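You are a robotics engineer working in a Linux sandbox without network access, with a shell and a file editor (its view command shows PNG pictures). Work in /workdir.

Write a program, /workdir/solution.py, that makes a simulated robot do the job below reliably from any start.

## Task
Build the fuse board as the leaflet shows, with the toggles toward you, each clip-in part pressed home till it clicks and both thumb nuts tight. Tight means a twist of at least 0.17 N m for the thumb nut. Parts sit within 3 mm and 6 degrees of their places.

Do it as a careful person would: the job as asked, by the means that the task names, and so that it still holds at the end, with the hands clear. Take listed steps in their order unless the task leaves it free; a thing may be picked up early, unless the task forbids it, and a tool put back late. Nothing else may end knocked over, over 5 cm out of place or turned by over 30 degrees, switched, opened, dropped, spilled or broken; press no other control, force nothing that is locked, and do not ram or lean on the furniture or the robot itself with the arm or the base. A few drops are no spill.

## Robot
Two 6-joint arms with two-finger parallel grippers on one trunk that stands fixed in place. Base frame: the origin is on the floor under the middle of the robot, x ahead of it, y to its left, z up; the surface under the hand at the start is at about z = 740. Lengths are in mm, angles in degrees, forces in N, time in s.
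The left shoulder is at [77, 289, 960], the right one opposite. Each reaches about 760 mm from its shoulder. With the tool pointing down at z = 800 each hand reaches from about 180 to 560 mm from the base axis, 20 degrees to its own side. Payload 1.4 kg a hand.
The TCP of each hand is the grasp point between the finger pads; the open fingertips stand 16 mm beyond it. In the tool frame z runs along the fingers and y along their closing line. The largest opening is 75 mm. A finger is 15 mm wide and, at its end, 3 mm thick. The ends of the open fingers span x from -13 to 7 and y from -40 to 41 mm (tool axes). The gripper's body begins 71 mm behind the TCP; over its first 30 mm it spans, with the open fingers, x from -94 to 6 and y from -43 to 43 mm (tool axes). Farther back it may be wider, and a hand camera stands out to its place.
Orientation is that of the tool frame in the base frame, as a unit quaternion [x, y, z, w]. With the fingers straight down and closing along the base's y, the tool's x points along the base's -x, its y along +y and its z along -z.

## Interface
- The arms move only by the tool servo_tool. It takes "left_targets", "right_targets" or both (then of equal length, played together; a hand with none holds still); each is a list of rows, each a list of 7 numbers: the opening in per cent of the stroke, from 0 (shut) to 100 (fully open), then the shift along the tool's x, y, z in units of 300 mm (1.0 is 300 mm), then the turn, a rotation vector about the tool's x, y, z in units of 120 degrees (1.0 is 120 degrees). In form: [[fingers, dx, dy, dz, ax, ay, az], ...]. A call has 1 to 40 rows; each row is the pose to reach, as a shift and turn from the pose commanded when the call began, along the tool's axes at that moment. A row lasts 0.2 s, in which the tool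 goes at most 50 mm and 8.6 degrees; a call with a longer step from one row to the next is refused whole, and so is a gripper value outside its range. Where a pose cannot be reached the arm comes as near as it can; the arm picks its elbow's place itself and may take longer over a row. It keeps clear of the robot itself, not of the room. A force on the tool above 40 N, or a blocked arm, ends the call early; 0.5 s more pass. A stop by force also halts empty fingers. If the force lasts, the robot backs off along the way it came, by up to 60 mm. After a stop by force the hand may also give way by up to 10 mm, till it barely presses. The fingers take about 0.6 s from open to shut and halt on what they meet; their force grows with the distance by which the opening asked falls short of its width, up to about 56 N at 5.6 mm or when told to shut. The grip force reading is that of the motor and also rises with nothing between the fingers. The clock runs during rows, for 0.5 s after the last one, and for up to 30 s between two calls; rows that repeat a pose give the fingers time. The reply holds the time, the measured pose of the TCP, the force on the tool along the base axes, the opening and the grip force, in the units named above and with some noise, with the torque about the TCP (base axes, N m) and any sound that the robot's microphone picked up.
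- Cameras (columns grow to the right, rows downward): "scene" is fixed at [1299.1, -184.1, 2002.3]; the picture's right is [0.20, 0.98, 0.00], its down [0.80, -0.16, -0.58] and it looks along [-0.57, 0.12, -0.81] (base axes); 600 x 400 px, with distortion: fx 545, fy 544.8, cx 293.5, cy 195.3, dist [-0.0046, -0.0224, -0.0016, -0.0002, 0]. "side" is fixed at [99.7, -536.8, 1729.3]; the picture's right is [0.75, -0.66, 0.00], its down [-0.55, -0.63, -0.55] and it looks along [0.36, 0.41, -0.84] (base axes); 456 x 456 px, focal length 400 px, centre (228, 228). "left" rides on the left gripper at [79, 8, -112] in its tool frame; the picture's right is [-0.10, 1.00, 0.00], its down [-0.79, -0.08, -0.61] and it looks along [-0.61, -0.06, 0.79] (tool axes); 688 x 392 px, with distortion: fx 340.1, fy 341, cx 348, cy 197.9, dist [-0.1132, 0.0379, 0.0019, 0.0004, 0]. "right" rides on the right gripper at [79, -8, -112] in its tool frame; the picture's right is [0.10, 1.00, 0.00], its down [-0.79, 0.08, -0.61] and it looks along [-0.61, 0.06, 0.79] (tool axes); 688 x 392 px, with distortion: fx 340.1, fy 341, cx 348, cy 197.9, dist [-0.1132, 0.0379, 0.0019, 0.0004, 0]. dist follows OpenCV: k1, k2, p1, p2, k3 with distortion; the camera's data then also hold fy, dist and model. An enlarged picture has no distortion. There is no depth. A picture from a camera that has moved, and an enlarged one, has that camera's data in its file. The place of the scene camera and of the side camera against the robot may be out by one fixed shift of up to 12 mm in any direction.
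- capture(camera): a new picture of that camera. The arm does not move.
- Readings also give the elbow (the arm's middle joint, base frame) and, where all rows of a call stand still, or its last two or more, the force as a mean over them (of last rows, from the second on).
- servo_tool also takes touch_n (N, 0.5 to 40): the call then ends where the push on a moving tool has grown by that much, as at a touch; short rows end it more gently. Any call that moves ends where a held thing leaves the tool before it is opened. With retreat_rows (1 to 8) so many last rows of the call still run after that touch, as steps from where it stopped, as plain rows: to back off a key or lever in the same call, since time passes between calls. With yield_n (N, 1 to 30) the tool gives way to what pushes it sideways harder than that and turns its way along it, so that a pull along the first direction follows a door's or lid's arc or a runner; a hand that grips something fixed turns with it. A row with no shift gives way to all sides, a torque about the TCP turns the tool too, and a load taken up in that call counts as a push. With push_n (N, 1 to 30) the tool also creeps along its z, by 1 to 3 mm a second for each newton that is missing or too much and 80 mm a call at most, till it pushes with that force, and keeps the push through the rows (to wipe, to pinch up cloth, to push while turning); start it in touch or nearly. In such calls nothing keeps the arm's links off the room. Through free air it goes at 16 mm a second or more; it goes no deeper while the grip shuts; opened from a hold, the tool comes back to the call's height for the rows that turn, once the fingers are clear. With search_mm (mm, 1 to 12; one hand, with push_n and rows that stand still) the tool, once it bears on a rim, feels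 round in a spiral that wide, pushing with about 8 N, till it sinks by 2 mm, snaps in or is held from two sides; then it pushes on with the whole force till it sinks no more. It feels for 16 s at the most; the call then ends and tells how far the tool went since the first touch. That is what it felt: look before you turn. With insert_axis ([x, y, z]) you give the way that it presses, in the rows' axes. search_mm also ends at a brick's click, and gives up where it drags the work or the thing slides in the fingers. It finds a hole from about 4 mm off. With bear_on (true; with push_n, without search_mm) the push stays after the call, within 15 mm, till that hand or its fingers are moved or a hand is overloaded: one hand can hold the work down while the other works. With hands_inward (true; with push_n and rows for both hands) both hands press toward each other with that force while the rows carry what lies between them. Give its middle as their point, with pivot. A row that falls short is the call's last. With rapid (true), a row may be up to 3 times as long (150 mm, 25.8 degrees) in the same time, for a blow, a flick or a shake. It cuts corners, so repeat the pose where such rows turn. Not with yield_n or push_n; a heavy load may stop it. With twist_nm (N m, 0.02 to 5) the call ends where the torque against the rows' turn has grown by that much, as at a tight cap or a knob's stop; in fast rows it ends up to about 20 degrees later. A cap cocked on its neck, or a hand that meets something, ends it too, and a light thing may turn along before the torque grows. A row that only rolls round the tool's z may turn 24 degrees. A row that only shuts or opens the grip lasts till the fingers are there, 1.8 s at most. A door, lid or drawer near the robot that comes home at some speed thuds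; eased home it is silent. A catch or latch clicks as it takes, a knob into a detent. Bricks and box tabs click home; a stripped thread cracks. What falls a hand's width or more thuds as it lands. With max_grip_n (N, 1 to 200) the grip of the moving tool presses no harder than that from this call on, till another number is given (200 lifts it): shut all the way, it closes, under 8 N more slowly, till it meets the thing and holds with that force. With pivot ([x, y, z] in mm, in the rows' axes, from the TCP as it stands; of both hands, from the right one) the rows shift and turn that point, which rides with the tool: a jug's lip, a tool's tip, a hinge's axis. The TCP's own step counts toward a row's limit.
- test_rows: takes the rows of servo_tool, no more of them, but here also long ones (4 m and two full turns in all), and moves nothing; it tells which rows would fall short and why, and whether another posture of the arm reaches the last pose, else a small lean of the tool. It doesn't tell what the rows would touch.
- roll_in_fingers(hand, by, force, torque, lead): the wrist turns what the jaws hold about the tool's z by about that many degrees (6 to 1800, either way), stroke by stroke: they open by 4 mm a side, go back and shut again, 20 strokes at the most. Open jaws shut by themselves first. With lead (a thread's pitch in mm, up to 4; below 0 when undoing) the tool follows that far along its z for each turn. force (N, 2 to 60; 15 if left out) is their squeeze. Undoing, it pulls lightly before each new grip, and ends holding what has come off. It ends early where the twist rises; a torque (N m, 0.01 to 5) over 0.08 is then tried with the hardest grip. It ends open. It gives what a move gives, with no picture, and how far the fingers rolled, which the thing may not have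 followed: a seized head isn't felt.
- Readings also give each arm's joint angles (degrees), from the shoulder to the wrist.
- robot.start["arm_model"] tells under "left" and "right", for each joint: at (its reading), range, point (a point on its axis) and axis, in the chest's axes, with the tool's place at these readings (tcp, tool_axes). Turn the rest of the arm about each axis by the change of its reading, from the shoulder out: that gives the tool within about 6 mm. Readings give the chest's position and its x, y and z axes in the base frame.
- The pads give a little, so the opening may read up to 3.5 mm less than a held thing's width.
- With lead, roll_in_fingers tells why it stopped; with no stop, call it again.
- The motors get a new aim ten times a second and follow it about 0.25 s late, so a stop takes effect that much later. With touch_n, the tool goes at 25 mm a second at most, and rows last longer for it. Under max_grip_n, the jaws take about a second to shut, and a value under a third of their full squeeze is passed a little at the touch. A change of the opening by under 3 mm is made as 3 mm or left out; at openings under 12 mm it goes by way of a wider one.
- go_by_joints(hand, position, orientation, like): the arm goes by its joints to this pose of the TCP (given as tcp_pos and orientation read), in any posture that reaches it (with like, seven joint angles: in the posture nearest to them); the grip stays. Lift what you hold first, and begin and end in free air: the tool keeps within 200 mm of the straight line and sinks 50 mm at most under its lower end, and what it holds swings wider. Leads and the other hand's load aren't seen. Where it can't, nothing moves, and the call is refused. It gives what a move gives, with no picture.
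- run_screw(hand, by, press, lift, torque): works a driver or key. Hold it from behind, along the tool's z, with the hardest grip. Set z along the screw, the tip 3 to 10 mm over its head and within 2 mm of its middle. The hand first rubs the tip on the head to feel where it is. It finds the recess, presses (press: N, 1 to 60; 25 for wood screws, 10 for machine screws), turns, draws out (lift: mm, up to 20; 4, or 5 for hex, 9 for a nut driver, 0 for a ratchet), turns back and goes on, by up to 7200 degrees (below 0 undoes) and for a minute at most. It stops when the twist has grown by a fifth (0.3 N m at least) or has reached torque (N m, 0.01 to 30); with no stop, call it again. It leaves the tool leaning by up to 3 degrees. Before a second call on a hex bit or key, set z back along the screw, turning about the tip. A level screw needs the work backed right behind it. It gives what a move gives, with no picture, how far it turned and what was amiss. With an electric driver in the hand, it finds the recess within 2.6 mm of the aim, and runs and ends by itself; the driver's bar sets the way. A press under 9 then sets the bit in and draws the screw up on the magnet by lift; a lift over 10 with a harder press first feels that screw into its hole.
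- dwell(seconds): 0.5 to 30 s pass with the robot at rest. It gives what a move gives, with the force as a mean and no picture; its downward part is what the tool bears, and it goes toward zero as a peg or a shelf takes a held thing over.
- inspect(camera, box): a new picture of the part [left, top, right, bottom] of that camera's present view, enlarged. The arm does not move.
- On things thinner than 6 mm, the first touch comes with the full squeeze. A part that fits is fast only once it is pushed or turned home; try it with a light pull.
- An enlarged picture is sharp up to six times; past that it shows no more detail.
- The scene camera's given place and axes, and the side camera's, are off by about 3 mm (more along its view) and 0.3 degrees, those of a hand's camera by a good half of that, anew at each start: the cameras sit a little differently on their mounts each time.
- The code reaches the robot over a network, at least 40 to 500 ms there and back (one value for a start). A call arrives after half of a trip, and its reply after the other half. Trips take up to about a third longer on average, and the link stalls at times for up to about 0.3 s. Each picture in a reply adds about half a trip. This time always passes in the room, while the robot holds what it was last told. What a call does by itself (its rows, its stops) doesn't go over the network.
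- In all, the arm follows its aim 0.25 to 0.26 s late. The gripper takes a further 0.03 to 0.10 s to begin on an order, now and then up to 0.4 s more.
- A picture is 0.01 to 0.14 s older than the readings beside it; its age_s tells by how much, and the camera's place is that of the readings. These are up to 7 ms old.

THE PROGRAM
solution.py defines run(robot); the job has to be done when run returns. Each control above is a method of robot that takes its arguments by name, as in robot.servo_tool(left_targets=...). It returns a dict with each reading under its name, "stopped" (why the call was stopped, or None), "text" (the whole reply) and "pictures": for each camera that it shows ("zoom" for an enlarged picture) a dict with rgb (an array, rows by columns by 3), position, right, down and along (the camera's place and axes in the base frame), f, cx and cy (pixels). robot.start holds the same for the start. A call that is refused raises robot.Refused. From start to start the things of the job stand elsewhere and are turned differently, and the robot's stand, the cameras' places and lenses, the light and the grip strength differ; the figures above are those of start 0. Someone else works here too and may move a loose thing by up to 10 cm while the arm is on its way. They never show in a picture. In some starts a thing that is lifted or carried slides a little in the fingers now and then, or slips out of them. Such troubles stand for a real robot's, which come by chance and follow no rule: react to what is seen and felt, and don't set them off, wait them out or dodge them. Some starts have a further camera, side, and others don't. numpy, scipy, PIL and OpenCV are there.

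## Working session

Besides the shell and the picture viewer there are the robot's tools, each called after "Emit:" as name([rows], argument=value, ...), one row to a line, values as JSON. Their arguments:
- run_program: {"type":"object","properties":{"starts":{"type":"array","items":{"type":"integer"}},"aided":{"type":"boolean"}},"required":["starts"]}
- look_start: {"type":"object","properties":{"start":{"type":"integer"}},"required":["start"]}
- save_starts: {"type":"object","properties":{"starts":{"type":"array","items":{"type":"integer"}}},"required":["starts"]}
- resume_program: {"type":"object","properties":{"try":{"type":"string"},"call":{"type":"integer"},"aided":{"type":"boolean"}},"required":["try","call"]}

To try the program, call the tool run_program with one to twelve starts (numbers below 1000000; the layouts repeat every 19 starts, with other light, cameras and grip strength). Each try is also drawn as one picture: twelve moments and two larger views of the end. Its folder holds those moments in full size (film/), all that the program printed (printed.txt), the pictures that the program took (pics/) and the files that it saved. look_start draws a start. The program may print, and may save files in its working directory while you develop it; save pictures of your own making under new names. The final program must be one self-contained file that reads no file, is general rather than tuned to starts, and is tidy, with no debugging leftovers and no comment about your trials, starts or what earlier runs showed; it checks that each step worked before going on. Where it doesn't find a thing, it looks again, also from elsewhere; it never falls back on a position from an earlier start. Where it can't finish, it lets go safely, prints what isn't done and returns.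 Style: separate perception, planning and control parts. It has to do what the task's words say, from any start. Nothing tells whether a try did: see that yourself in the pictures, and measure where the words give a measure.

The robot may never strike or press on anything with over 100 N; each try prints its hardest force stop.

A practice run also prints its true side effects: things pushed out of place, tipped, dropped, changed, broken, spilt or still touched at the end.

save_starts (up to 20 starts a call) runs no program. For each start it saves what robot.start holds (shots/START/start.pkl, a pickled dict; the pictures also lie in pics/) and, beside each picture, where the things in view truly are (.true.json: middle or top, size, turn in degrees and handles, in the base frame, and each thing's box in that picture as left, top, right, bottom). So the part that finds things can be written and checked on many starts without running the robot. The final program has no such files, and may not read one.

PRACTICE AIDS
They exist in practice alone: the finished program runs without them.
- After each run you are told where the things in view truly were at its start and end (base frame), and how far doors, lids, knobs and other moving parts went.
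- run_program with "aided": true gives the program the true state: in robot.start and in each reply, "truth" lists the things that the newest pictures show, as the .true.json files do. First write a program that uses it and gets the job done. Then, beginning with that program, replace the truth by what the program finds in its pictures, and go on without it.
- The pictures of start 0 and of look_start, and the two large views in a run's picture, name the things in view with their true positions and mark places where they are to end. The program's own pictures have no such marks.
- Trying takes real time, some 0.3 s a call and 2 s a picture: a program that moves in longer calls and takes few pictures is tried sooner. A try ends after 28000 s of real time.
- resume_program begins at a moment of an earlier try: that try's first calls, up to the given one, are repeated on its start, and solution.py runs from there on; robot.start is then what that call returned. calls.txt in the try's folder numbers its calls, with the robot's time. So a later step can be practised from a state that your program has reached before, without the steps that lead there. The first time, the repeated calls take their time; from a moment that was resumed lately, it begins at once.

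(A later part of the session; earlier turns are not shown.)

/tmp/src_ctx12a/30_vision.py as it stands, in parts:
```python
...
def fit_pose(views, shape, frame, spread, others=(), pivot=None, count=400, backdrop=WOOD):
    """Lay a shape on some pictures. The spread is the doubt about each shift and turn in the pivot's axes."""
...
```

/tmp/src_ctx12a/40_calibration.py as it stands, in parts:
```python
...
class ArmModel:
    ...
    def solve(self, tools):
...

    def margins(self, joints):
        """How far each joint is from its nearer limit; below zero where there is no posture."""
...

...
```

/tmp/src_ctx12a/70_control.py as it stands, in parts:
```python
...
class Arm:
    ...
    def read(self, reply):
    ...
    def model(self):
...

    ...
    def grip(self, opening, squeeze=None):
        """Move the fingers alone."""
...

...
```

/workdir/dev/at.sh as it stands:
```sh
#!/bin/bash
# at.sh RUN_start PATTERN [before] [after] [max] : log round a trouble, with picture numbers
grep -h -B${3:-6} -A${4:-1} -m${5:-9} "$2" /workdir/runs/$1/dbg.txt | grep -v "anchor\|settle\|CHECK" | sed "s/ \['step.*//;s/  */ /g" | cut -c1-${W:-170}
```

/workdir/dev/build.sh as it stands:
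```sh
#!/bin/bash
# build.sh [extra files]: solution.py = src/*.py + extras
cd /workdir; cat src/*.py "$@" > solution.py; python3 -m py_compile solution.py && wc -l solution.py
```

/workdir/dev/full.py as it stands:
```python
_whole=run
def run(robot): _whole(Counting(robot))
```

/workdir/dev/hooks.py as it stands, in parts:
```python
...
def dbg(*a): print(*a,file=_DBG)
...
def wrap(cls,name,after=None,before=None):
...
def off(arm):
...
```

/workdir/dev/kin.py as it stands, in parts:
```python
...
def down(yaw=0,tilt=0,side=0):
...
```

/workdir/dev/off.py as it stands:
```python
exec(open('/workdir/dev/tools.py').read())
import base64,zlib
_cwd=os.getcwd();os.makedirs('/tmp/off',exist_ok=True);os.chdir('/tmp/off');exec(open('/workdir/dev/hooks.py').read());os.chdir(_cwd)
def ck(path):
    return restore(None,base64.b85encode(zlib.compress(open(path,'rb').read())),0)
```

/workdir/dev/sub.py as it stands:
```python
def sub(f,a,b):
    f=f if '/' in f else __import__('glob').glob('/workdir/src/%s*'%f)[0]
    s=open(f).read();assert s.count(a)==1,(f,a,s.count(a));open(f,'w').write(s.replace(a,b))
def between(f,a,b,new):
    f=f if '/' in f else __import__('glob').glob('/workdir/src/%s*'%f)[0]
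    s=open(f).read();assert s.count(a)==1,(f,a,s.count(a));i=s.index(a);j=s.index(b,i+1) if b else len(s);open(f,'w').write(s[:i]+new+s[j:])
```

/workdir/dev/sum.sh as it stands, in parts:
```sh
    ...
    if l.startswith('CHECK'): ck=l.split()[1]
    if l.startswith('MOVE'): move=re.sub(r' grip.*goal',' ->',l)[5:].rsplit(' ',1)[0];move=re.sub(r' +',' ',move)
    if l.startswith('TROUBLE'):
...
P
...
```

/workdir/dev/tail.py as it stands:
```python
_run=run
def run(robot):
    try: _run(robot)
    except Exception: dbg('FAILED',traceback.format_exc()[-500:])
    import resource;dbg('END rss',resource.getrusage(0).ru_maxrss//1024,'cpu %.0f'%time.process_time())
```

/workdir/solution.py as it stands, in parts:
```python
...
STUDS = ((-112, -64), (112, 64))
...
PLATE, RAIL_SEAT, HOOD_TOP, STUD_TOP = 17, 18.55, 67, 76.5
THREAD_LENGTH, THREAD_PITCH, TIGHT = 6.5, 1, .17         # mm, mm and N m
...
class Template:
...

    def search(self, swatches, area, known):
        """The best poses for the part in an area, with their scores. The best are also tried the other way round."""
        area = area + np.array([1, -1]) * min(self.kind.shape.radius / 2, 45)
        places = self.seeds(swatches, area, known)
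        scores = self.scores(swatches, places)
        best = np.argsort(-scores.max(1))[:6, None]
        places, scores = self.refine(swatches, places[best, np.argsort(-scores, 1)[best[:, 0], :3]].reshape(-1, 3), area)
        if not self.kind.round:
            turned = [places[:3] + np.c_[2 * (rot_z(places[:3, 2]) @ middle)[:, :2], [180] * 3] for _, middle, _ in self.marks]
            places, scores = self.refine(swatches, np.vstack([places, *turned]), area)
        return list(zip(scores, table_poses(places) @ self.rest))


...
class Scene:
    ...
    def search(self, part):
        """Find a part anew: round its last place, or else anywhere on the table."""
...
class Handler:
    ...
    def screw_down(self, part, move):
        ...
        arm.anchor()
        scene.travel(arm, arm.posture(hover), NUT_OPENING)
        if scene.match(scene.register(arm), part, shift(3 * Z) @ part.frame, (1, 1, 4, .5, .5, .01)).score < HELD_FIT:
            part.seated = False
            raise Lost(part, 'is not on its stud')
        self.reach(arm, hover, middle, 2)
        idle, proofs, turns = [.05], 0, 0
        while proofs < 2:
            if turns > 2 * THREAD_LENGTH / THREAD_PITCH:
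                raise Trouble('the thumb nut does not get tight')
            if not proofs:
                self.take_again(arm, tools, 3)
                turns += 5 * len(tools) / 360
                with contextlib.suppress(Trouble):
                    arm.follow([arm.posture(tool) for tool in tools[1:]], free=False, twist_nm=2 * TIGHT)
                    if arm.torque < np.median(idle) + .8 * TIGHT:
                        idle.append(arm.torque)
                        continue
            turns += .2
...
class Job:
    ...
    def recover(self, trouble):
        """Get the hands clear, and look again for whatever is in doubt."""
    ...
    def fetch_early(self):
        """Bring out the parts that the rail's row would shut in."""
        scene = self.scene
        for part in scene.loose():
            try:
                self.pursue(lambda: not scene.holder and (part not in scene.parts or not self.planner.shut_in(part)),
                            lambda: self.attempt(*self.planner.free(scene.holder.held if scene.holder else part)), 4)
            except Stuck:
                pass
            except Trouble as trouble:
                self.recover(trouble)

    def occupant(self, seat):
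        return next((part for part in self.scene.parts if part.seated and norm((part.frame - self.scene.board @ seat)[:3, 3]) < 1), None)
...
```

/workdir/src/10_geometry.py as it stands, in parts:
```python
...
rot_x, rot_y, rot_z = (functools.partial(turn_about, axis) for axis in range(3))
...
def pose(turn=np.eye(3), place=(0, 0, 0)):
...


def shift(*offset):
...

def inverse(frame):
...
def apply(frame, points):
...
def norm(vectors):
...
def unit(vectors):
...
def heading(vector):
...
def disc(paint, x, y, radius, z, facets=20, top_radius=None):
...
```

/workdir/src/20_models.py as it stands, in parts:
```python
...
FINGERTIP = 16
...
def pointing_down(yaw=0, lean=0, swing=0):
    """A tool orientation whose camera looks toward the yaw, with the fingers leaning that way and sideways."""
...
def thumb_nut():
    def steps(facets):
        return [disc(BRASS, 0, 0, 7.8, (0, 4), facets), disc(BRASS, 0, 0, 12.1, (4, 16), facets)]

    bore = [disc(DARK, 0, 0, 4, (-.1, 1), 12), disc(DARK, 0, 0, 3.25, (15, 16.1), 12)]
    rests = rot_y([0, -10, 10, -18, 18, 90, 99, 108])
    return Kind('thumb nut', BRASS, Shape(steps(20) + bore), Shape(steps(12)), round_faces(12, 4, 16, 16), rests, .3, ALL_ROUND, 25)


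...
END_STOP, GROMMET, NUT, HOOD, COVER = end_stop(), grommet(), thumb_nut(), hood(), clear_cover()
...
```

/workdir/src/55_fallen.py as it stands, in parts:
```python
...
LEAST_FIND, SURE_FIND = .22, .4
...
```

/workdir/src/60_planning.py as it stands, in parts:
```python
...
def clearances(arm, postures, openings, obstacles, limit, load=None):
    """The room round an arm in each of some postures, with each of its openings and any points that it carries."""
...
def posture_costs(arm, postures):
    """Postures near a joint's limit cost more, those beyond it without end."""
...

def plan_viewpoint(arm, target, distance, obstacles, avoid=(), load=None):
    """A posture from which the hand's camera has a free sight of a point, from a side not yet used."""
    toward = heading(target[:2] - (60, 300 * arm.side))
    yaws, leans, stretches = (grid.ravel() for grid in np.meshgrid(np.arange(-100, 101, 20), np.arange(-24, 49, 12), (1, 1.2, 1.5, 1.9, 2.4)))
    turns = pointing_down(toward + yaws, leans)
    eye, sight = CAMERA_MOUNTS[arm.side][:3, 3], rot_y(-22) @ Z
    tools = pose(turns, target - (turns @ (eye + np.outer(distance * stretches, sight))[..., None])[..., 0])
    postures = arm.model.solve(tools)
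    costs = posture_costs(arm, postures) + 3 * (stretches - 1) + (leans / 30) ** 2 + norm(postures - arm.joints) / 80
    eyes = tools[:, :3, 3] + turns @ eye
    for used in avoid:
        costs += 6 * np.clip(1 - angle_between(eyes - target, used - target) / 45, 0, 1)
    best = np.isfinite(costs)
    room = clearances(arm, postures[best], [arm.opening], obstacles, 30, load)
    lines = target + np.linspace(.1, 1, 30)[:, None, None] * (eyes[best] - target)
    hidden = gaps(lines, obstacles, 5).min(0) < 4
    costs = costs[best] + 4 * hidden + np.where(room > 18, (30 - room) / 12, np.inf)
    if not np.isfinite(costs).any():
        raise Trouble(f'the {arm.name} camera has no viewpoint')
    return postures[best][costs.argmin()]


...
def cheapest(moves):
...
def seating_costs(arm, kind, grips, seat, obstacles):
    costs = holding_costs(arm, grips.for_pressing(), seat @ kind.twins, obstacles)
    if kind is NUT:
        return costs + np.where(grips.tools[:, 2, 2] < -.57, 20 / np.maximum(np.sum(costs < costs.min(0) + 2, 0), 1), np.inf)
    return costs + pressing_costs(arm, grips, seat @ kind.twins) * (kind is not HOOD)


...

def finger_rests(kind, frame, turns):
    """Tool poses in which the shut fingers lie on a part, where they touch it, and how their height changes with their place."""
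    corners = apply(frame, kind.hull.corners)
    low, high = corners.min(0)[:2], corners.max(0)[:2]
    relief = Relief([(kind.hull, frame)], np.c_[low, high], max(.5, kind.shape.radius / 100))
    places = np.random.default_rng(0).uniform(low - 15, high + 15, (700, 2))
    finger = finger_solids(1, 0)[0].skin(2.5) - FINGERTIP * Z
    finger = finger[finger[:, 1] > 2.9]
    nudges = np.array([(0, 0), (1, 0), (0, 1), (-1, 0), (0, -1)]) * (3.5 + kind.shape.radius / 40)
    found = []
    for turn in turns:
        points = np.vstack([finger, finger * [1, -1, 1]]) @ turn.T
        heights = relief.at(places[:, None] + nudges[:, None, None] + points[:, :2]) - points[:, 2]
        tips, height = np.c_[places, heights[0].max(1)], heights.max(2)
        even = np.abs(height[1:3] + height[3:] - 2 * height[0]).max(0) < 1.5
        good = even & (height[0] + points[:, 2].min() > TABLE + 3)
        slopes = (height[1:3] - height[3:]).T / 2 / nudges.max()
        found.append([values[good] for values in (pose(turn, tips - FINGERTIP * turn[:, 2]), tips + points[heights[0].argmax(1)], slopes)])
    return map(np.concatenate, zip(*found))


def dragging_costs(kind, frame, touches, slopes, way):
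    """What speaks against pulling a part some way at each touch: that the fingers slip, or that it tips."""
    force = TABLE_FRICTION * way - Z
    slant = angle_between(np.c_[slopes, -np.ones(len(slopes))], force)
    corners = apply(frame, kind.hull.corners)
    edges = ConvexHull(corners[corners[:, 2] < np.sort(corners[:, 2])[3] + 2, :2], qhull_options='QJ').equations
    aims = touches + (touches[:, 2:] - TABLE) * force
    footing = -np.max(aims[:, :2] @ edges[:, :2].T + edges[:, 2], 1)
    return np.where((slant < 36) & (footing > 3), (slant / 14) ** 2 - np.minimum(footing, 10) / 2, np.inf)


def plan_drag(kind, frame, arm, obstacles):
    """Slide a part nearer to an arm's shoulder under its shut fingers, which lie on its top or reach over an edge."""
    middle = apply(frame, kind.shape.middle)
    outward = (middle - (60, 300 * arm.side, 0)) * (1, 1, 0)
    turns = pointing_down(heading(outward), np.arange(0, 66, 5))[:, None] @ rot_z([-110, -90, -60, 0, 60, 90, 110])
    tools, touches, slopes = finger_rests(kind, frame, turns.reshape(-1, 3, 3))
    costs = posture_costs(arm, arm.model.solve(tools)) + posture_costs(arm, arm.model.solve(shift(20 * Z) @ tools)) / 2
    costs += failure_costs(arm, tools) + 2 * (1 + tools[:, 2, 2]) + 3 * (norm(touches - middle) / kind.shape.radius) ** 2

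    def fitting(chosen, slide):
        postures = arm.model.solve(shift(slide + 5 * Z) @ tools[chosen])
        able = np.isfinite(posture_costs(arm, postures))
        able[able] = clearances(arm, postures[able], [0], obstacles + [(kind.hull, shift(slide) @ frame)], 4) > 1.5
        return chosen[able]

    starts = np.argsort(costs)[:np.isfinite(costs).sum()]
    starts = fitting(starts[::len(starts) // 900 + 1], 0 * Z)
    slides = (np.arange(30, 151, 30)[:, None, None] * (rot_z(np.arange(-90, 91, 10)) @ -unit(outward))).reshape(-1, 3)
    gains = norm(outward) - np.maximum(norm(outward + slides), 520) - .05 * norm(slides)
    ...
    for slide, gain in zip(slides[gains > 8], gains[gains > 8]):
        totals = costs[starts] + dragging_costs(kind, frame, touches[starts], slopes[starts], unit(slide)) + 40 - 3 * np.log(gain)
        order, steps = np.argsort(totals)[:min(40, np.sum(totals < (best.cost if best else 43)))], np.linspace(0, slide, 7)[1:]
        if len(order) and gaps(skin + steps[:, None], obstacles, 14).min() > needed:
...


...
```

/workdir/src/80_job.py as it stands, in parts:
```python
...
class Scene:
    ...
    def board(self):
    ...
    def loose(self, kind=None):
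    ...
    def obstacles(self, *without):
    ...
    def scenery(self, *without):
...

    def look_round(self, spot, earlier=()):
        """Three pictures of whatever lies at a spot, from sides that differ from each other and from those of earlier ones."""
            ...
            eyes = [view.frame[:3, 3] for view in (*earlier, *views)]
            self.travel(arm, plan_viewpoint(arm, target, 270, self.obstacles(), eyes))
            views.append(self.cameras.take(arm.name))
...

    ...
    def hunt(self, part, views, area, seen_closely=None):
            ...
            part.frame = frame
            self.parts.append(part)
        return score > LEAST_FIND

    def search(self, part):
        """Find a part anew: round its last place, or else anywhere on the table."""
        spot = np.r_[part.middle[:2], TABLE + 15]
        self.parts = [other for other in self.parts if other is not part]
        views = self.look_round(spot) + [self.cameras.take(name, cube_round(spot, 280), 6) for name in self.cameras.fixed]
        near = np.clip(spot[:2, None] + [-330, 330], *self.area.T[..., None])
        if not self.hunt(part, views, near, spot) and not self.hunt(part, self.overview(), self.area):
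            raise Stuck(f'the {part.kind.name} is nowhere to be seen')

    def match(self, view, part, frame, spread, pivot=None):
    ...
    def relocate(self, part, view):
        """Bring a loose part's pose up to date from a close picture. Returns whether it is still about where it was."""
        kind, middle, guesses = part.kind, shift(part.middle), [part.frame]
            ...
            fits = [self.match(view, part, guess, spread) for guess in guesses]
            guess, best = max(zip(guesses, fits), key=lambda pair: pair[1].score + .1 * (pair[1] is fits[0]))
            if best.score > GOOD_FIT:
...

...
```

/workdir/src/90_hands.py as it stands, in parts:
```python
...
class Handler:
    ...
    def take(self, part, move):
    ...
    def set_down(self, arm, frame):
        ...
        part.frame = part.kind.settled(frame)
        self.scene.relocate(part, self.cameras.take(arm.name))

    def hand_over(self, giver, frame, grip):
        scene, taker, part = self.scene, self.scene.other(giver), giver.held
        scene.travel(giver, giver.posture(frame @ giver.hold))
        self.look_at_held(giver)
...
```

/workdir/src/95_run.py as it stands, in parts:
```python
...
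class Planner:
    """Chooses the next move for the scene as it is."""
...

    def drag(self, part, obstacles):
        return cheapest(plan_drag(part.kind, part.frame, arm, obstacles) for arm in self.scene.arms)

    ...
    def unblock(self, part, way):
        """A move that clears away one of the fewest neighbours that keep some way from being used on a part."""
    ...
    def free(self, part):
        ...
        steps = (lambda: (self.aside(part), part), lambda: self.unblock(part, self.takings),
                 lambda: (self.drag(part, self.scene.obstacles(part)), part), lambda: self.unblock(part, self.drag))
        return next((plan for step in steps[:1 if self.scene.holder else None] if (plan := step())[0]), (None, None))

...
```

```bash
cd /workdir; for s in 8 1; do echo == $s; grep -h "^MOVE\|^TROUBLE\|FLIP\|GAVE\|FAILED\|search\|tighten\|nut seen" runs/059_start$s/dbg.txt | sed "s/ \['step.*//;s/ grip.*goal/ ->/;s/  */ /g" | cut -c1-150; done
```

```text
== 8
MOVE thumb nut left set down 8.4 at [461. 208.] -> [302.3 269. 750.7] 43s
MOVE thumb nut left set down 6.5 at [312. 268.] -> [310. 261. 752.1] 12s
MOVE thumb nut right set down 15.3 at [309. 269.] -> [ 273.6 -463.6 759.2] 3s
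MOVE thumb nut right set down 8.4 at [ 275. -466.] -> [ 348.9 -542.7 750.7] 3s
MOVE thumb nut right set down 13.6 at [ 348. -534.] -> [ 347.4 -537.3 759.2] 3s
TROUBLE the thumb nut lies otherwise than was thought ['<lambda>', 'turn', 'attempt', 'carry_out', 'take', 'approach']
MOVE thumb nut right set down 12.9 at [ 345. -530.] -> [ 274.3 -464.8 757.9] 3s
MOVE thumb nut right set down 8.4 at [ 275. -465.] -> [ 348.9 -542.7 750.7] 3s
MOVE thumb nut right set down 21.4 at [ 350. -534.] -> [ 347.4 -537.3 759.2] 3s
TROUBLE the thumb nut lies otherwise than was thought ['<lambda>', 'turn', 'attempt', 'carry_out', 'take', 'approach']
MOVE thumb nut right set down 13.0 at [ 348. -531.] -> [ 273.6 -463.6 759.2] 3s
NOFLIP it took too many moves
FLIPPED thumb nut [ 0. -0. 1.] None
MOVE grommet left set down 8.5 at [373. 366.] -> [262.6 270.5 753. ] 3s
MOVE grommet left set down 6.7 at [277. 271.] -> [262.5 270.5 754. ] 13s
MOVE grommet left set down 6.7 at [273. 277.] -> [262.5 270.5 754. ] 11s
MOVE grommet left set down 6.7 at [274. 270.] -> [262.5 270.5 754. ] 12s
MOVE grommet left set down 6.7 at [274. 271.] -> [262.5 270.5 754. ] 12s
MOVE grommet left set down 6.7 at [273. 270.] -> [262.5 270.5 754. ] 12s
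MOVE grommet left set down 6.7 at [273. 272.] -> [262.5 270.5 754. ] 12s
MOVE grommet left set down 6.7 at [274. 271.] -> [262.5 270.5 754. ] 12s
MOVE grommet left set down 6.7 at [275. 270.] -> [262.5 270.5 754. ] 12s
NOFLIP it took too many moves
FLIPPED grommet [-1. 0. -0.] TRUE-est [1.4 1. 0. ] tilt 92 yaw 78.0
MOVE thumb nut left seat 3.3 at [479. 457.] -> [419.2 111.5 807. ] 5s
MOVE thumb nut left screw down 4.0 at [419. 112.] -> [419.2 111.5 807. ] 8s
 tighten 0.43
 tighten 0.45
 nut seen [ 0.6 -0.5 1.3] 0.8225330645057062 v098
MOVE thumb nut right seat 4.4 at [ 275. -466.] -> [ 547.3 -112.4 807.2] 4s
TROUBLE the thumb nut lies otherwise than was thought
MOVE thumb nut right set down 12.8 at [ 274. -465.] -> [ 275. -298.9 754.5] 5s
TROUBLE the thumb nut is not where it was
 search thumb nut [ 274. -465. 748.] -> [ 273. -465. 748.] [ 0. 0. -1.] None
MOVE thumb nut right set down 13.1 at [ 273. -465.] -> [ 275. -528.1 754.5] 7s
TROUBLE the thumb nut lies otherwise than was thought
MOVE thumb nut right seat 5.7 at [ 275. -466.] -> [ 547.3 -112.4 807.2] 3s
GAVEUP the thumb nut lies otherwise than was thought
MOVE grommet left seat 6.8 at [275. 271.] -> [551.3 59.6 757.1] 7s
== 1
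MOVE thumb nut left set down 8.3 at [348. 474.] -> [386.7 468.4 750.7] 74s
MOVE thumb nut left set down 13.0 at [378. 463.] -> [382.4 465.9 759.2] 3s
FLIPPED thumb nut [-0. -0. -1.] None
MOVE grommet left set down 8.7 at [306. 329.] -> [497.4 326.1 753. ] 3s
MOVE grommet left set down 9.0 at [484. 327.] -> [493.7 326.1 761.1] 3s
FLIPPED grommet [-0.7 0. -0.7] TRUE-est [-2. -1.7 0.5] tilt 136 yaw 88.0
MOVE thumb nut left seat 3.3 at [380. 464.] -> [422. 62. 806.9] 6s
TROUBLE the thumb nut did not catch its thread
MOVE thumb nut left seat 3.2 at [418. 60.] -> [422. 62. 806.9] 2s
TROUBLE the thumb nut did not catch its thread
MOVE thumb nut left set down 1.0 at [422. 59.] -> [380. 464.6 740.1] 1s
MOVE thumb nut left seat 3.8 at [496. 184.] -> [422. 62. 806.9] 6s
MOVE thumb nut left screw down 4.3 at [422. 62.] -> [422. 62. 806.9] 9s
 tighten 0.49
 tighten 0.46
 nut seen [-0.8 -0.9 0.2] 0.7886244615212129 v053
MOVE thumb nut left set down 5.3 at [379. 464.] -> [310. 114.6 740.1] 8s
TROUBLE the thumb nut has slipped from the fingers
 search thumb nut [380. 277. 787.] -> [384. 332. 748.] [0. 0. 1.] None
MOVE thumb nut left set down 5.3 at [384. 332.] -> [310. 114.6 740.1] 9s
MOVE thumb nut right seat 3.5 at [309. 116.] -> [ 550. -162. 806.8] 5s
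TROUBLE the thumb nut did not catch its thread
MOVE thumb nut right seat 3.7 at [ 557. -159.] -> [ 550. -162. 806.8] 2s
TROUBLE the thumb nut did not catch its thread
MOVE thumb nut right set down 1.1 at [ 566. -157.] -> [310. 114.6 740.1] 2s
MOVE thumb nut right seat 5.0 at [308. 114.] -> [ 550. -162. 806.8] 5s
GAVEUP the thumb nut lies otherwise than was thought
MOVE grommet left set down 12.0 at [484. 327.] -> [303.8 301.9 754. ] 4s
MOVE grommet left seat 6.7 at [311. 291.] -> [554. 10. 756.9] 6s
```

```bash
cd /workdir; W=150 dev/at.sh 059_start8 "TROUBLE the thumb nut" 3 0 9 | grep -v "^--" | sed 's/ grip.*goal/ ->/' | tail -19; cat dev/m.py
```

```text
 match right 0.28 n122 [ -2.3 1.7 0.4 -0. -0. -12.6] v025
 match right 0.51 n132 [-2.8 3.8 2. -0.2 -0.1 1.8] v026
TROUBLE the thumb nut lies otherwise than was thought ['<lambda>', 'turn', 'attempt', 'carry_out', 'take', 'approach']
 match right 0.31 n123 [ -1.4 1. 0.3 -0. -0. -11. ] v039
 match right 0.56 n133 [-2.5 3. 1.6 -0.2 -0.1 2. ] v040
TROUBLE the thumb nut lies otherwise than was thought ['<lambda>', 'turn', 'attempt', 'carry_out', 'take', 'approach']
 match right 0.61 n133 [-0.8 3.1 -2. -0.1 -0. 0. ] v099
 match right 0.75 n178 [-0.3 1.6 0.4 -0.1 0. 0. ] v100
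TROUBLE the thumb nut lies otherwise than was thought
 match right 0.00 n0 [-0. 0. 0. 0. 0. 0.] v102
 match right 0.00 n0 [-0. 0. 0. 0. 0. 0.] v103
 match right 0.00 n0 [-0. 0. 0. 0. 0. 0.] v104
TROUBLE the thumb nut is not where it was
 match right 0.62 n105 [ 1.3 -1.5 2.4 -0.1 0. 0. ] v105
 match right 0.81 n93 [ 1.3 -1.6 0.2 0. 0. 0. ] v106
TROUBLE the thumb nut lies otherwise than was thought
import cv2,numpy as np,sys,glob
# m.py RUN cols idx... -> /tmp/m.jpg
d=glob.glob('/workdir/runs/%03d_*'%int(sys.argv[1]) if sys.argv[1].isdigit() else '/workdir/runs/'+sys.argv[1])[0];c=int(sys.argv[2]);ims=[]
w=min(740,1500//c);h=w*430//740
for a in sys.argv[3:]:
    im=cv2.imread(d+('/v%03d.jpg'%int(a) if a.isdigit() else '/'+a));k=min(w/im.shape[1],h/im.shape[0]);im=cv2.resize(im,None,fx=k,fy=k,interpolation=cv2.INTER_AREA)
    b=np.zeros((h,w,3),'u1');b[:im.shape[0],:im.shape[1]]=im[:h,:w];cv2.putText(b,a,(3,12),0,.45,(0,255,255),1);ims.append(b)
while len(ims)%c: ims.append(ims[0]*0)
cv2.imwrite('/tmp/m.jpg',np.vstack([np.hstack(ims[i:i+c]) for i in range(0,len(ims),c)]))
```

```bash
cd /workdir; grep -h "thumb nut.*seat\|match\|FLIP" runs/059_start1/dbg.txt | sed -n '/FLIPPED grommet/,$p' | head -14 | cut -c1-80; cat > dev/zz.py <<'E'
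import cv2,numpy as np,sys
# zz.py cols run:idx ... crops round the red outline -> /tmp/m.jpg
c=int(sys.argv[1]);ims=[];w=1500//c
for a in sys.argv[2:]:
    d,i=a.split(':');im=cv2.imread('/workdir/runs/%s/v%03d.jpg'%(d,int(i)));m=(im[...,2]>200)&(im[...,1]<70)&(im[...,0]<70);ys,xs=np.nonzero(m)
    x,y=(np.median(xs),np.median(ys)) if len(xs)>5 else (im.shape[1]/2,im.shape[0]/2);r=max(45,2.6*xs.std()) if len(xs)>5 else 200
    b=cv2.warpAffine(im,np.array([[w/2/r,0,w/2-x*w/2/r],[0,w/2/r,w/2-y*w/2/r]]),(w,w),flags=cv2.INTER_CUBIC);cv2.putText(b,a[4:],(3,14),0,.5,(0,255,255),1);ims.append(b)
while len(ims)%c: ims.append(ims[0]*0)
cv2.imwrite('/tmp/m.jpg',np.vstack([np.hstack(ims[i:i+c]) for i in range(0,len(ims),c)]))
E
python3 dev/zz.py 5 059_start8:{25,26,99,100,102,105,106} 059_start1:{19,20,21}
```

```text
FLIPPED grommet [-0.7  0.  -0.7] TRUE-est [-2.  -1.7  0.5] tilt 136 yaw 88.0
MOVE thumb nut left seat 3.3 at [380. 464.] grip [-0.2  0.  21.4] [ 0.1  0.  -1.
      match left 0.70 n133 [-1.9 -0.7 -2.3  0.  -0.  -0. ] v021
      match left 0.62 n166 [-1.5 -0.6 -0.  -0.  -0.1 -0. ] v022
      match left 0.55 n306 [-0.3 -0.1  2.3  0.3  0.7  0.2] v023
      match left 0.42 n310 [-1.6 -0.1  2.4 -1.  -1.  -0.1] v025
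      match scene 0.00 n0 [0. 0. 0. 0. 0. 0.] v026
      match side 0.00 n0 [0. 0. 0. 0. 0. 0.] v027
      match left 0.42 n306 [-2.3 -0.3  3.4  0.2 -1.9 -0.3] v029
      match left 0.56 n309 [-0.7 -0.1  1.4  0.6  1.2  0.7] v031
MOVE thumb nut left seat 3.2 at [418.  60.] grip [-0.5  0.1 20.3] [ 0.1 -0.  -1.
      match left 0.50 n309 [-0.8 -0.1  1.2  0.4  0.9  0.5] v033
      match scene 0.00 n0 [-0. -0.  0. -0. -0. -0.] v034
      match side 0.00 n0 [-0. -0.  0. -0. -0. -0.] v035
```

View /tmp/m.jpg

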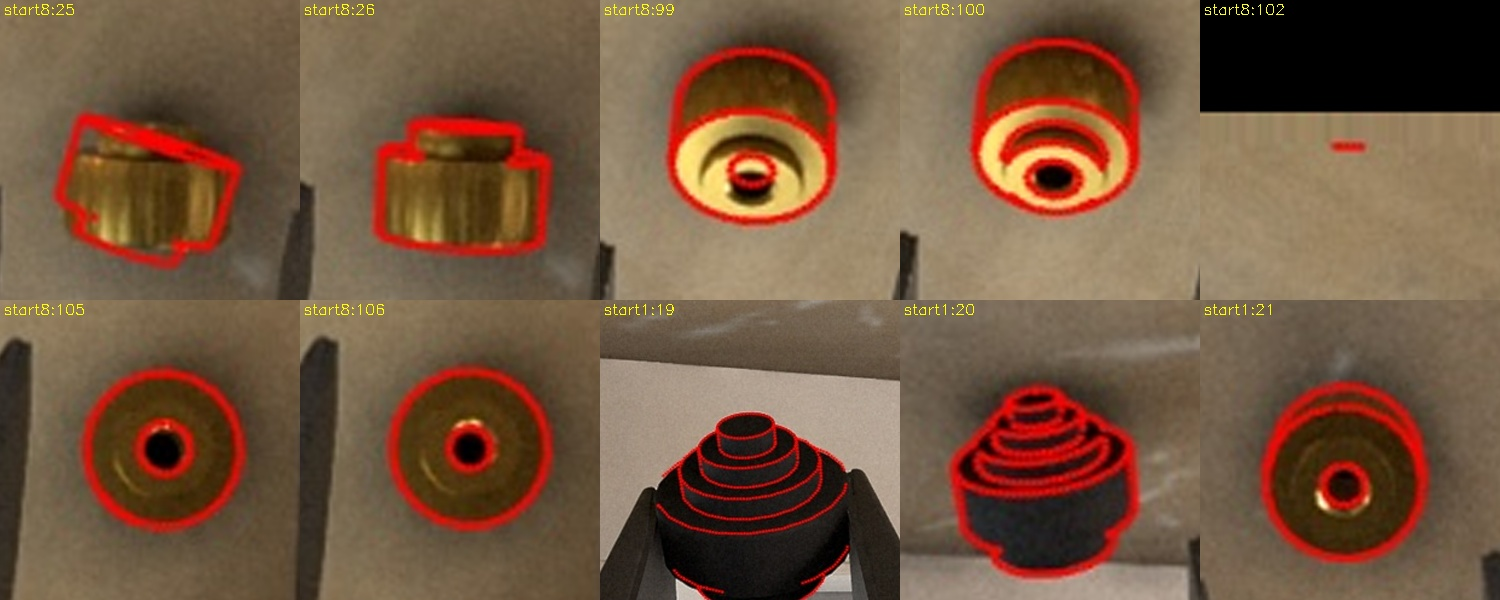

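```bash
cd /workdir; cat > /tmp/e.py <<'E'
exec(open('dev/sub.py').read())
sub('20',"bore = [disc(DARK, 0, 0, 4, (-.1, 1), 12), disc(DARK, 0, 0, 3.25, (15, 16.1), 12)]","bore = [disc(DARK, 0, 0, 3.1, ends, 12) for ends in ((-.1, 1), (15, 16.1))]")
sub('80',"""        if kind is NUT:
            guesses += [part.frame @ shift(kind.shape.middle) @ pose(rot_x(180)) @ shift(-kind.shape.middle)]
""","")
sub('80',"""            guess, best = max(zip(guesses, fits), key=""","""            if fits[0].points < 20:
                return True
            guess, best = max(zip(guesses, fits), key=""")
sub('80','"""Bring a loose part\'s pose up to date from a close picture. Returns whether it is still about where it was."""','"""Bring a loose part\'s pose up to date from a close picture, if that shows its place. Returns whether it is about where it was."""')
sub('80',"def look_round(self, spot, earlier=()):","def look_round(self, spot, earlier=(), lean=0):")
sub('80',"plan_viewpoint(arm, target, 270, self.obstacles(), eyes))","plan_viewpoint(arm, target, 270 - 2 * lean, self.obstacles(), eyes, lean))")
sub('60',"def plan_viewpoint(arm, target, distance, obstacles, avoid=(), load=None):","def plan_viewpoint(arm, target, distance, obstacles, avoid=(), lean=0):")
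sub('60',"+ (leans / 30) ** 2 + norm(postures - arm.joints) / 80","+ ((leans - lean) / (30 - lean / 2)) ** 2 + norm(postures - arm.joints) / 80")
sub('60',"obstacles, 30, load)\n    lines","obstacles, 30)\n    lines")
sub('80',"""            self.parts.append(part)
        return score > LEAST_FIND
""","""            self.parts.append(part)
            if part.kind is NUT:
                self.check_way_up(part)
        return score > LEAST_FIND

    def check_way_up(self, nut):
        \"\"\"From above a nut looks the same either way up, so look at it from low down.\"\"\"
        views, middle = self.look_round(nut.middle, lean=36), shift(NUT.shape.middle)
        fits = [fit_pose(views, NUT.shape, guess, (2, 2, .5, .3, .3, 2), self.scenery(nut))
                for guess in (nut.frame, nut.frame @ middle @ pose(rot_x(180)) @ inverse(middle))]
        nut.frame = max(fits, key=lambda fit: fit.score).frame
""")
sub('90',"""        self.scene.relocate(part, self.cameras.take(arm.name))

    def hand_over""","""        self.scene.relocate(part, self.cameras.take(arm.name))
        if part.kind is NUT and arm.mishaps > 1:
            self.scene.check_way_up(part)

    def hand_over""")
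E
python3 /tmp/e.py; dev/build.sh; cat > /tmp/q.py <<'E'
exec(open('/workdir/dev/off.py').read())
import time
for path,idx in (('runs/052_start104/ck91.pkl',2),('runs/052_start104/ck231.pkl',4),('runs/052_start104/ck271.pkl',4)):
    scene=ck(path);P=Planner(scene);print(path,[(p.kind.name[:5],p.middle[:2].round().tolist()) for p in scene.loose(GROMMET)],scene.board[:2,3].round())
E
python3 /tmp/q.py; dev/sum.sh 052 8 | grep -A9 "start104\|start148" | cut -c1-170
```

```text
2848 solution.py
runs/052_start104/ck91.pkl [('gromm', [316.0, 353.0]), ('gromm', [253.0, 242.0]), ('gromm', [688.0, 19.0])] [534.  50.]
runs/052_start104/ck231.pkl [('gromm', [253.0, 242.0]), ('gromm', [688.0, 19.0])] [534.  50.]
runs/052_start104/ck271.pkl [('gromm', [688.0, 19.0])] [534.  50.]
== 052_start104 END rss 386 cpu 245 side=2
  ck75 grommet left drag 37.3 at [679. 75.] -> [668.8 134.3 740. ] | the grommet is not where it was @carry_out>drag>approach
  ck91 grommet left drag 37.3 at [679. 75.] -> [668.8 134.3 740. ] | no way to move it was found @
  ck91 grommet left drag 37.3 at [679. 75.] -> [668.8 134.3 740. ] | no way to move it was found @
  ck91 grommet left drag 37.3 at [679. 75.] -> [668.8 134.3 740. ] | no way to move it was found @
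  ck91 grommet left drag 37.3 at [679. 75.] -> [668.8 134.3 740. ] | no way to move it was found @pursue>attempt
  ... 8 more
  ck271 grommet left seat 6.4 at [253. 242.] -> [602.4 49.6 757. ] | no way to move it was found @
  ck271 grommet left seat 6.4 at [253. 242.] -> [602.4 49.6 757. ] | no way to move it was found @
  FAILED ck271 <run_path>.Trouble: no way to move it was found
--
== 052_start148 END rss 376 cpu 164 side=2
  ck127 blue terminal bar right seat 0.9 at [340. -3.] -> [412.6 -5.5 756.9] | the blue terminal bar did not click @carry_out>clip_in
  ck182 green terminal bar right drag 37.5 at [ 784. -431.] -> [ 766. -393.3 747. ] | the right hand cannot reach a pose @carry_out>drag>reach
  ck192 green terminal bar right drag 36.3 at [ 780. -416.] -> [ 751.9 -426.5 740.1] | the green terminal bar did not follow the fingers @carry_out>drag
  ck244 green terminal bar right drag 38.0 at [ 763. -422.] -> [ 740.4 -441.4 740.1] | the green terminal bar is not where it was @carry_out>drag>approach
  ck280 green terminal bar right drag 34.7 at [ 763. -422.] -> [ 685.3 -467.3 740.1] | the green terminal bar did not follow the fingers @carry_out>drag
  ... 4 more
  ck448 green terminal bar right seat 4.8 at [ 656. -442.] -> [ 412.3 -101.5 757. ] | the green terminal bar did not click @carry_out>clip_in
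  ck481 green terminal bar right seat 5.8 at [410. -97.] -> [ 412.3 -101.5 757. ] | the green terminal bar did not click @carry_out>clip_in
  FAILED ck501 <run_path>.Lost: the green terminal bar is not where it was
```

```bash
cd /workdir; sed -n 1,16p src/20_models.py | cut -c1-200; sed -n '/^class ArmModel/,/^class Calib/p' src/40_calibration.py; cat > /tmp/q.py <<'E'
exec(open('/workdir/dev/off.py').read())
scene=ck('runs/052_start104/ck91.pkl');P=Planner(scene);arm=scene.arms[0]
for lean in (20,30,40,45,50,60,70):
    d=np.arange(500,820,2);T=pose(pointing_down(0,lean),np.c_[60+d,300+0*d,757+0*d]);q=arm.model.solve(T);m=arm.model.margins(q)
    ok=lambda t:d[m.min(1)>t].max();i=np.nonzero(m.min(1)>2.5)[0].max()
    print(lean,ok(2.5),ok(.5),d[np.isfinite(q).all(1)].max(),q[i].round(),m[i].round())
E
python3 /tmp/q.py
```

```text
# ======================================================================================
# Models: the robot's arms and hands
# ======================================================================================

TABLE = 740
SIDES = {'left': 1, 'right': -1}
JOINT_LIMITS = np.array([[-148, 173], [-88, 118], [24, 175], [-88, 88], [2, 178], [-118, 118]], float)
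JOINT_AXES = (2, 1, 1, 1, 0, 2)
JOINT_STIFFNESS = np.array([80, 80, 80, 10, 10, 10]) * 1000       # N mm per radian
LINKS = ((20, 0, 0), (0, 0, 264), (-60, 0, 245), (0, 0, 74), (0, 0, 35.3), (44, 0, 131))
LINK_MASSES = ((1, (0, 0, 150), 1.5), (2, (-50, 0, 130), 1.2), (3, (0, 0, 40), .5), (6, (-35, 0, -110), 1))
STROKE = 75
FINGERTIP = 16
FINGER_SECTIONS = ((16, -6.5, 3), (0, -20, 5.5), (-20, -37, 10), (-40, -57, 18), (-54, -94, 24), (-62, -94, 25))
class ArmModel:
    """An arm as it truly is: with joint offsets, gears that play and give, and errors in its camera's mount and its own."""

    SPREAD = np.r_[.7, .5, .5, 2.5, 1.5, 2.2, [.04] * 6, 1.3, 1.3, 1.4, .12, .12, .12, 1.2, 1.2, .8, .25, .25, .03]

    def __init__(self, side, errors):
        self.side, self.offsets, self.play = side, errors[:6], GEAR_PLAY + errors[6:12]
        self.mount = CAMERA_MOUNTS[side] @ twist(errors[12:18])
        self.limits = JOINT_LIMITS + self.offsets[:, None]
        # The readings are nearly right with the hand pointing down straight ahead of its shoulder.
        ahead = pose(pointing_down(), (400, 300 * side, 970))
        reached = tool_pose(side, solve_joints(side, ahead) + self.offsets)[:3, 3]
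        self.usual_base = shift(ahead[:3, 3]) @ twist(errors[18:] + [0, 0, 3, 0, -.89, 0]) @ shift(-reached)
        self.base = self.usual_base         # set right for the place at hand when the board is seen from close by

    def excess(self, joints, slack):
        """By how much the joints are beyond their readings."""
        return self.offsets - self.play * slack + GEAR_GIVE * weight_torques(self.side, joints)

    def joints(self, motors, slack):
        return motors + self.excess(motors + self.offsets, slack)

    def frames(self, joints):
        return self.base @ arm_frames(self.side, joints)

    def tool(self, joints):
        return self.frames(joints)[..., 6, :, :]

    def solve(self, tools):
        return solve_joints(self.side, inverse(self.base) @ tools)

    def margins(self, joints):
        """How far each joint is from its nearer limit; below zero where there is no posture."""
        return np.nan_to_num(np.minimum(joints - self.limits[:, 0], self.limits[:, 1] - joints), nan=-90)

    def body(self, joints, opening):
        """The placed shapes that make up the arm."""
        frames = self.frames(joints)
        return [(shape, frames[index]) for index, shape in LINK_SHAPES] + [(hand_shape(round(opening)), frames[6])]


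class Calibration:
20 560 560 562 [ 0. 80. 27. 54. 90.  0.] [149.  38.   3.  31.  87. 117.]
30 602 602 604 [ 0. 81. 26. 43. 90.  0.] [149.  37.   3.  42.  87. 117.]
40 640 642 644 [ 0. 82. 29. 30. 90.  0.] [149.  36.   5.  56.  87. 117.]
45 658 660 662 [ 0. 83. 29. 23. 90.  0.] [149.  35.   6.  62.  87. 117.]
50 676 676 678 [ 0. 86. 27. 18. 90.  0.] [149.  32.   4.  68.  87. 117.]
60 704 706 708 [ 0. 89. 28.  4. 90.  0.] [149.  30.   5.  82.  87. 117.]
70 724 726 728 [  0.  92.  29. -10.  90.   0.] [149.  26.   6.  80.  86. 117.]
```

```bash
cd /workdir; cat > /tmp/q.py <<'E'
exec(open('/workdir/dev/off.py').read())
import time
scene=ck('runs/052_start104/ck91.pkl');P=Planner(scene);arm=scene.arms[0];part=scene.loose(GROMMET)[2];obstacles=scene.obstacles(part);kind=GROMMET;frame=part.frame;arm.failures=[]
print([(p.kind.name[:5],p.middle[:2].round().tolist()) for p in scene.parts if norm(p.middle-part.middle)<250],P.drag(part,obstacles))
middle=part.middle;outward = (middle - (60, 300 * arm.side, 0)) * (1, 1, 0)
leans=np.arange(30, 76, 5);rolls=[-110,-100,-90,-75,-60,-30,0,30,60,75,90,100,110]
turns = pointing_down(heading(outward), leans)[:, None] @ rot_z(rolls)
for i,l in enumerate(leans):
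    out=[]
    for j,r in enumerate(rolls):
        tools, touches, slopes = finger_rests(kind, frame, turns[i,j][None])
        q=arm.model.solve(tools);ok=np.isfinite(posture_costs(arm,q));room=np.full(len(q),-99.);room[ok]=clearances(arm,q[ok],[0],obstacles,4)
        dc=dragging_costs(kind,frame,touches,slopes,unit(np.array([-.2,1,0])))
        out.append('%3d/%3d/%2d'%(ok.sum(),(room>0).sum(),((room>0)&np.isfinite(dc)).sum()))
    print(l,' '.join(out))
E
python3 /tmp/q.py
```

```text
[('end s', [682.0, -206.0]), ('gromm', [688.0, 19.0])] None
30   0/  0/ 0   0/  0/ 0   0/  0/ 0   0/  0/ 0   0/  0/ 0   0/  0/ 0   0/  0/ 0   0/  0/ 0   0/  0/ 0   0/  0/ 0   0/  0/ 0   0/  0/ 0   0/  0/ 0
35   0/  0/ 0   0/  0/ 0   0/  0/ 0   0/  0/ 0   0/  0/ 0   0/  0/ 0   0/  0/ 0   0/  0/ 0   0/  0/ 0   0/  0/ 0   0/  0/ 0   0/  0/ 0   0/  0/ 0
40  52/ 52/ 0  30/ 30/ 0   2/  2/ 0   2/  2/ 0   0/  0/ 0   0/  0/ 0   0/  0/ 0   0/  0/ 0   0/  0/ 0   0/  0/ 0  11/  8/ 0  32/ 21/ 0  63/ 36/ 0
45 143/124/ 0 122/121/ 0  97/ 97/ 0  53/ 53/ 0  13/ 13/ 0   4/  0/ 0   0/  0/ 0   3/  0/ 0   7/  7/ 0  58/ 36/ 0  97/ 74/ 0 139/ 99/ 0 147/ 64/ 0
50 166/  0/ 0 181/164/ 0 164/159/ 0 164/159/ 0 113/111/ 0  23/ 14/ 0  21/  8/ 0  29/ 19/ 0  82/ 74/ 0 154/ 91/ 0 165/123/ 0 182/ 84/ 0 159/  0/ 0
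55 181/  0/ 0 199/ 63/ 0 178/155/ 0 177/144/ 0 148/128/ 0  81/  0/ 0  73/  0/ 0  89/  0/ 0 126/ 46/ 0 184/ 91/ 0 178/116/ 0 189/  0/ 0 174/  0/ 0
60 187/  0/ 0 202/  0/ 0 193/  0/ 0 180/  0/ 0 167/ 36/ 0  85/  0/ 0  88/  0/ 0  89/  0/ 0 144/ 29/ 0 191/  0/ 0 192/  0/ 0 196/  0/ 0 181/  0/ 0
65 188/  0/ 0 193/  0/ 0 193/  0/ 0 181/  0/ 0 153/  0/ 0 103/  0/ 0  89/  0/ 0 102/  0/ 0 147/  0/ 0 183/  0/ 0 196/  0/ 0 197/  0/ 0 186/  0/ 0
70 182/  0/ 0 190/  0/ 0 194/  0/ 0 197/  0/ 0 165/  0/ 0 107/  0/ 0 117/  0/ 0 119/  0/ 0 158/  0/ 0 190/  0/ 0 197/  0/ 0 193/  0/ 0 193/  0/ 0
75 190/  0/ 0 191/  0/ 0 192/  0/ 0 198/  0/ 0 163/  0/ 0 110/  0/ 0 126/  0/ 0 110/  0/ 0 160/  0/ 0 199/  0/ 0 193/  0/ 0 194/  0/ 0 195/  0/ 0
```

```bash
cd /workdir; cat > /tmp/e.py <<'E'
exec(open('dev/sub.py').read())
sub('60',"def finger_rests(kind, frame, turns):","def finger_rests(kind, frame, turns, daring):")
sub('60',".max(0) < 1.5\n",".max(0) < 1.5 + 3 * daring\n")
sub('60',"def dragging_costs(kind, frame, touches, slopes, way):","def dragging_costs(kind, frame, touches, slopes, way, daring):")
sub('60',"np.where((slant < 36) & (footing > 3),","np.where((slant < 36 + 10 * daring) & (footing > 3 - 4 * daring),")
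sub('60','''def plan_drag(kind, frame, arm, obstacles):
    """Slide a part nearer to an arm's shoulder under its shut fingers, which lie on its top or reach over an edge."""''','''def plan_drag(kind, frame, arm, obstacles, daring):
    """Slide a part nearer to an arm's shoulder under its shut fingers, which lie on its top or reach over an edge.
    A daring plan takes a greater risk that they slip off."""''')
sub('60',"finger_rests(kind, frame, turns.reshape(-1, 3, 3))","finger_rests(kind, frame, turns.reshape(-1, 3, 3), daring)")
sub('60',"slopes[starts], unit(slide)) + 40 - 3 * np.log(gain)","slopes[starts], unit(slide), daring) + 40 - 3 * np.log(gain)")
sub('60',"(best.cost if best else 43)","(best.cost if best else 43 + 12 * daring)")
sub('95',"""    def drag(self, part, obstacles):
        return cheapest(plan_drag(part.kind, part.frame, arm, obstacles) for arm in self.scene.arms)""","""    def drag(self, part, obstacles, daring=False):
        return cheapest(plan_drag(part.kind, part.frame, arm, obstacles, daring) for arm in self.scene.arms)""")
sub('95',"lambda: self.unblock(part, self.drag))","lambda: self.unblock(part, self.drag),\n                 lambda: (self.drag(part, self.scene.obstacles(part), True), part))")
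E
python3 /tmp/e.py; dev/build.sh; cat > /tmp/q.py <<'E'
exec(open('/workdir/dev/off.py').read())
import time
for c in (91,271):
  scene=ck('runs/052_start104/ck%d.pkl'%c);P=Planner(scene);arm=scene.arms[0];part=scene.loose(GROMMET)[-1];obstacles=scene.obstacles(part);arm.failures=[];t=time.time()
  m=P.drag(part,obstacles,True)
  print(m and (m.arm.name,m.cost,(m.goal-m.start)[:3,3].round(),apply(m.start@m.grip.tools,FINGERTIP*Z)-part.middle,(m.start@m.grip.tools)[:3,:3].round(2)),time.time()-t)
E
python3 /tmp/q.py; OMP_NUM_THREADS=1 python3 dev/chain.py "[201,14]"
```

```text
2850 solution.py
('left', np.float64(32.4298348279274), array([-12., 119.,   0.]), array([ 5.5, -9.4, 15. ]), array([[-0.6, -0.2,  0.8],
       [-0.7,  0.6, -0.3],
       [-0.4, -0.8, -0.5]])) 5.9061219692230225
('left', np.float64(34.21902146833545), array([-15., 149.,   0.]), array([10.9, -6.4, 15.4]), array([[-0.6, -0.2,  0.8],
       [-0.7,  0.7, -0.3],
       [-0.4, -0.7, -0.6]])) 5.61095929145813
201 thumb nut [1.0, 0.0, -0.0] [617, 33] NONE!! 18s
14 black bre [0.0, 0.4, -0.9] [593, 228] l drag 37 t159 30/30 | l hand 12 t98 6/78 | r seat 2 t0 -69/30 21s
```

```bash
cd /workdir; cat > /tmp/e.py <<'E'
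exec(open('dev/sub.py').read())
between('80',"    def check_way_up(","    def search(",'''    def examine(self, nut):
        """See which way up a nut is, which only shows from low down, and whether it is on a stud."""
        views, middle = self.look_round(nut.middle, lean=36), shift(NUT.shape.middle)
        fits = [fit_pose(views, NUT.shape, guess, (2, 2, .5, .3, .3, 2), self.scenery(nut))
                for guess in (nut.frame, nut.frame @ middle @ pose(rot_x(180)) @ inverse(middle))]
        nut.frame = max(fits, key=lambda fit: fit.score).frame
        for seat in (self.board @ shift(*place, HOOD_TOP) for place in STUDS):
            x, y, z = apply(inverse(seat), nut.frame[:3, 3])
            if np.hypot(x, y) < 4 and z < THREAD_LENGTH + 2.5 and nut.frame[2, 2] > .95:
                nut.frame, nut.seated, nut.fast = seat, True, False

''')
sub('80',"self.check_way_up(part)","self.examine(part)")
sub('90',"self.scene.check_way_up(part)","self.scene.examine(part)")
sub('90',"""            if turns > 2 * THREAD_LENGTH / THREAD_PITCH:
""","""            if turns > 2 * THREAD_LENGTH / THREAD_PITCH:
                part.frame, part.seated = shift(THREAD_LENGTH * Z) @ part.frame, False
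""")
sub('95',"""            except Trouble as trouble:
                self.recover(trouble)
""","""            except Trouble as trouble:
                with contextlib.suppress(Trouble):
                    self.recover(trouble)
""")
E
python3 /tmp/e.py; cat >> dev/hooks.py <<'E'
wrap(Scene,'examine',lambda r,pre,self,nut: dbg('    examine',pre.round(1),'->',nut.frame[2,:3].round(1),nut.middle,nut.seated),lambda self,nut:nut.frame[2,:3].copy())
wrap(Hunt,'find',lambda r,pre,self: dbg('    hunt',self.kind.name,'%.2f'%r[0],r[1] is not None and (apply(r[1],self.kind.shape.middle),r[1][2,:3])))
E
echo "VERB=0" > dev/blob.py; dev/build.sh dev/hooks.py dev/full.py dev/blob.py dev/tail.py; python3 -m pyflakes solution.py 2>&1 | head
```

```text
2973 solution.py
python3.13: No module named pyflakes
```

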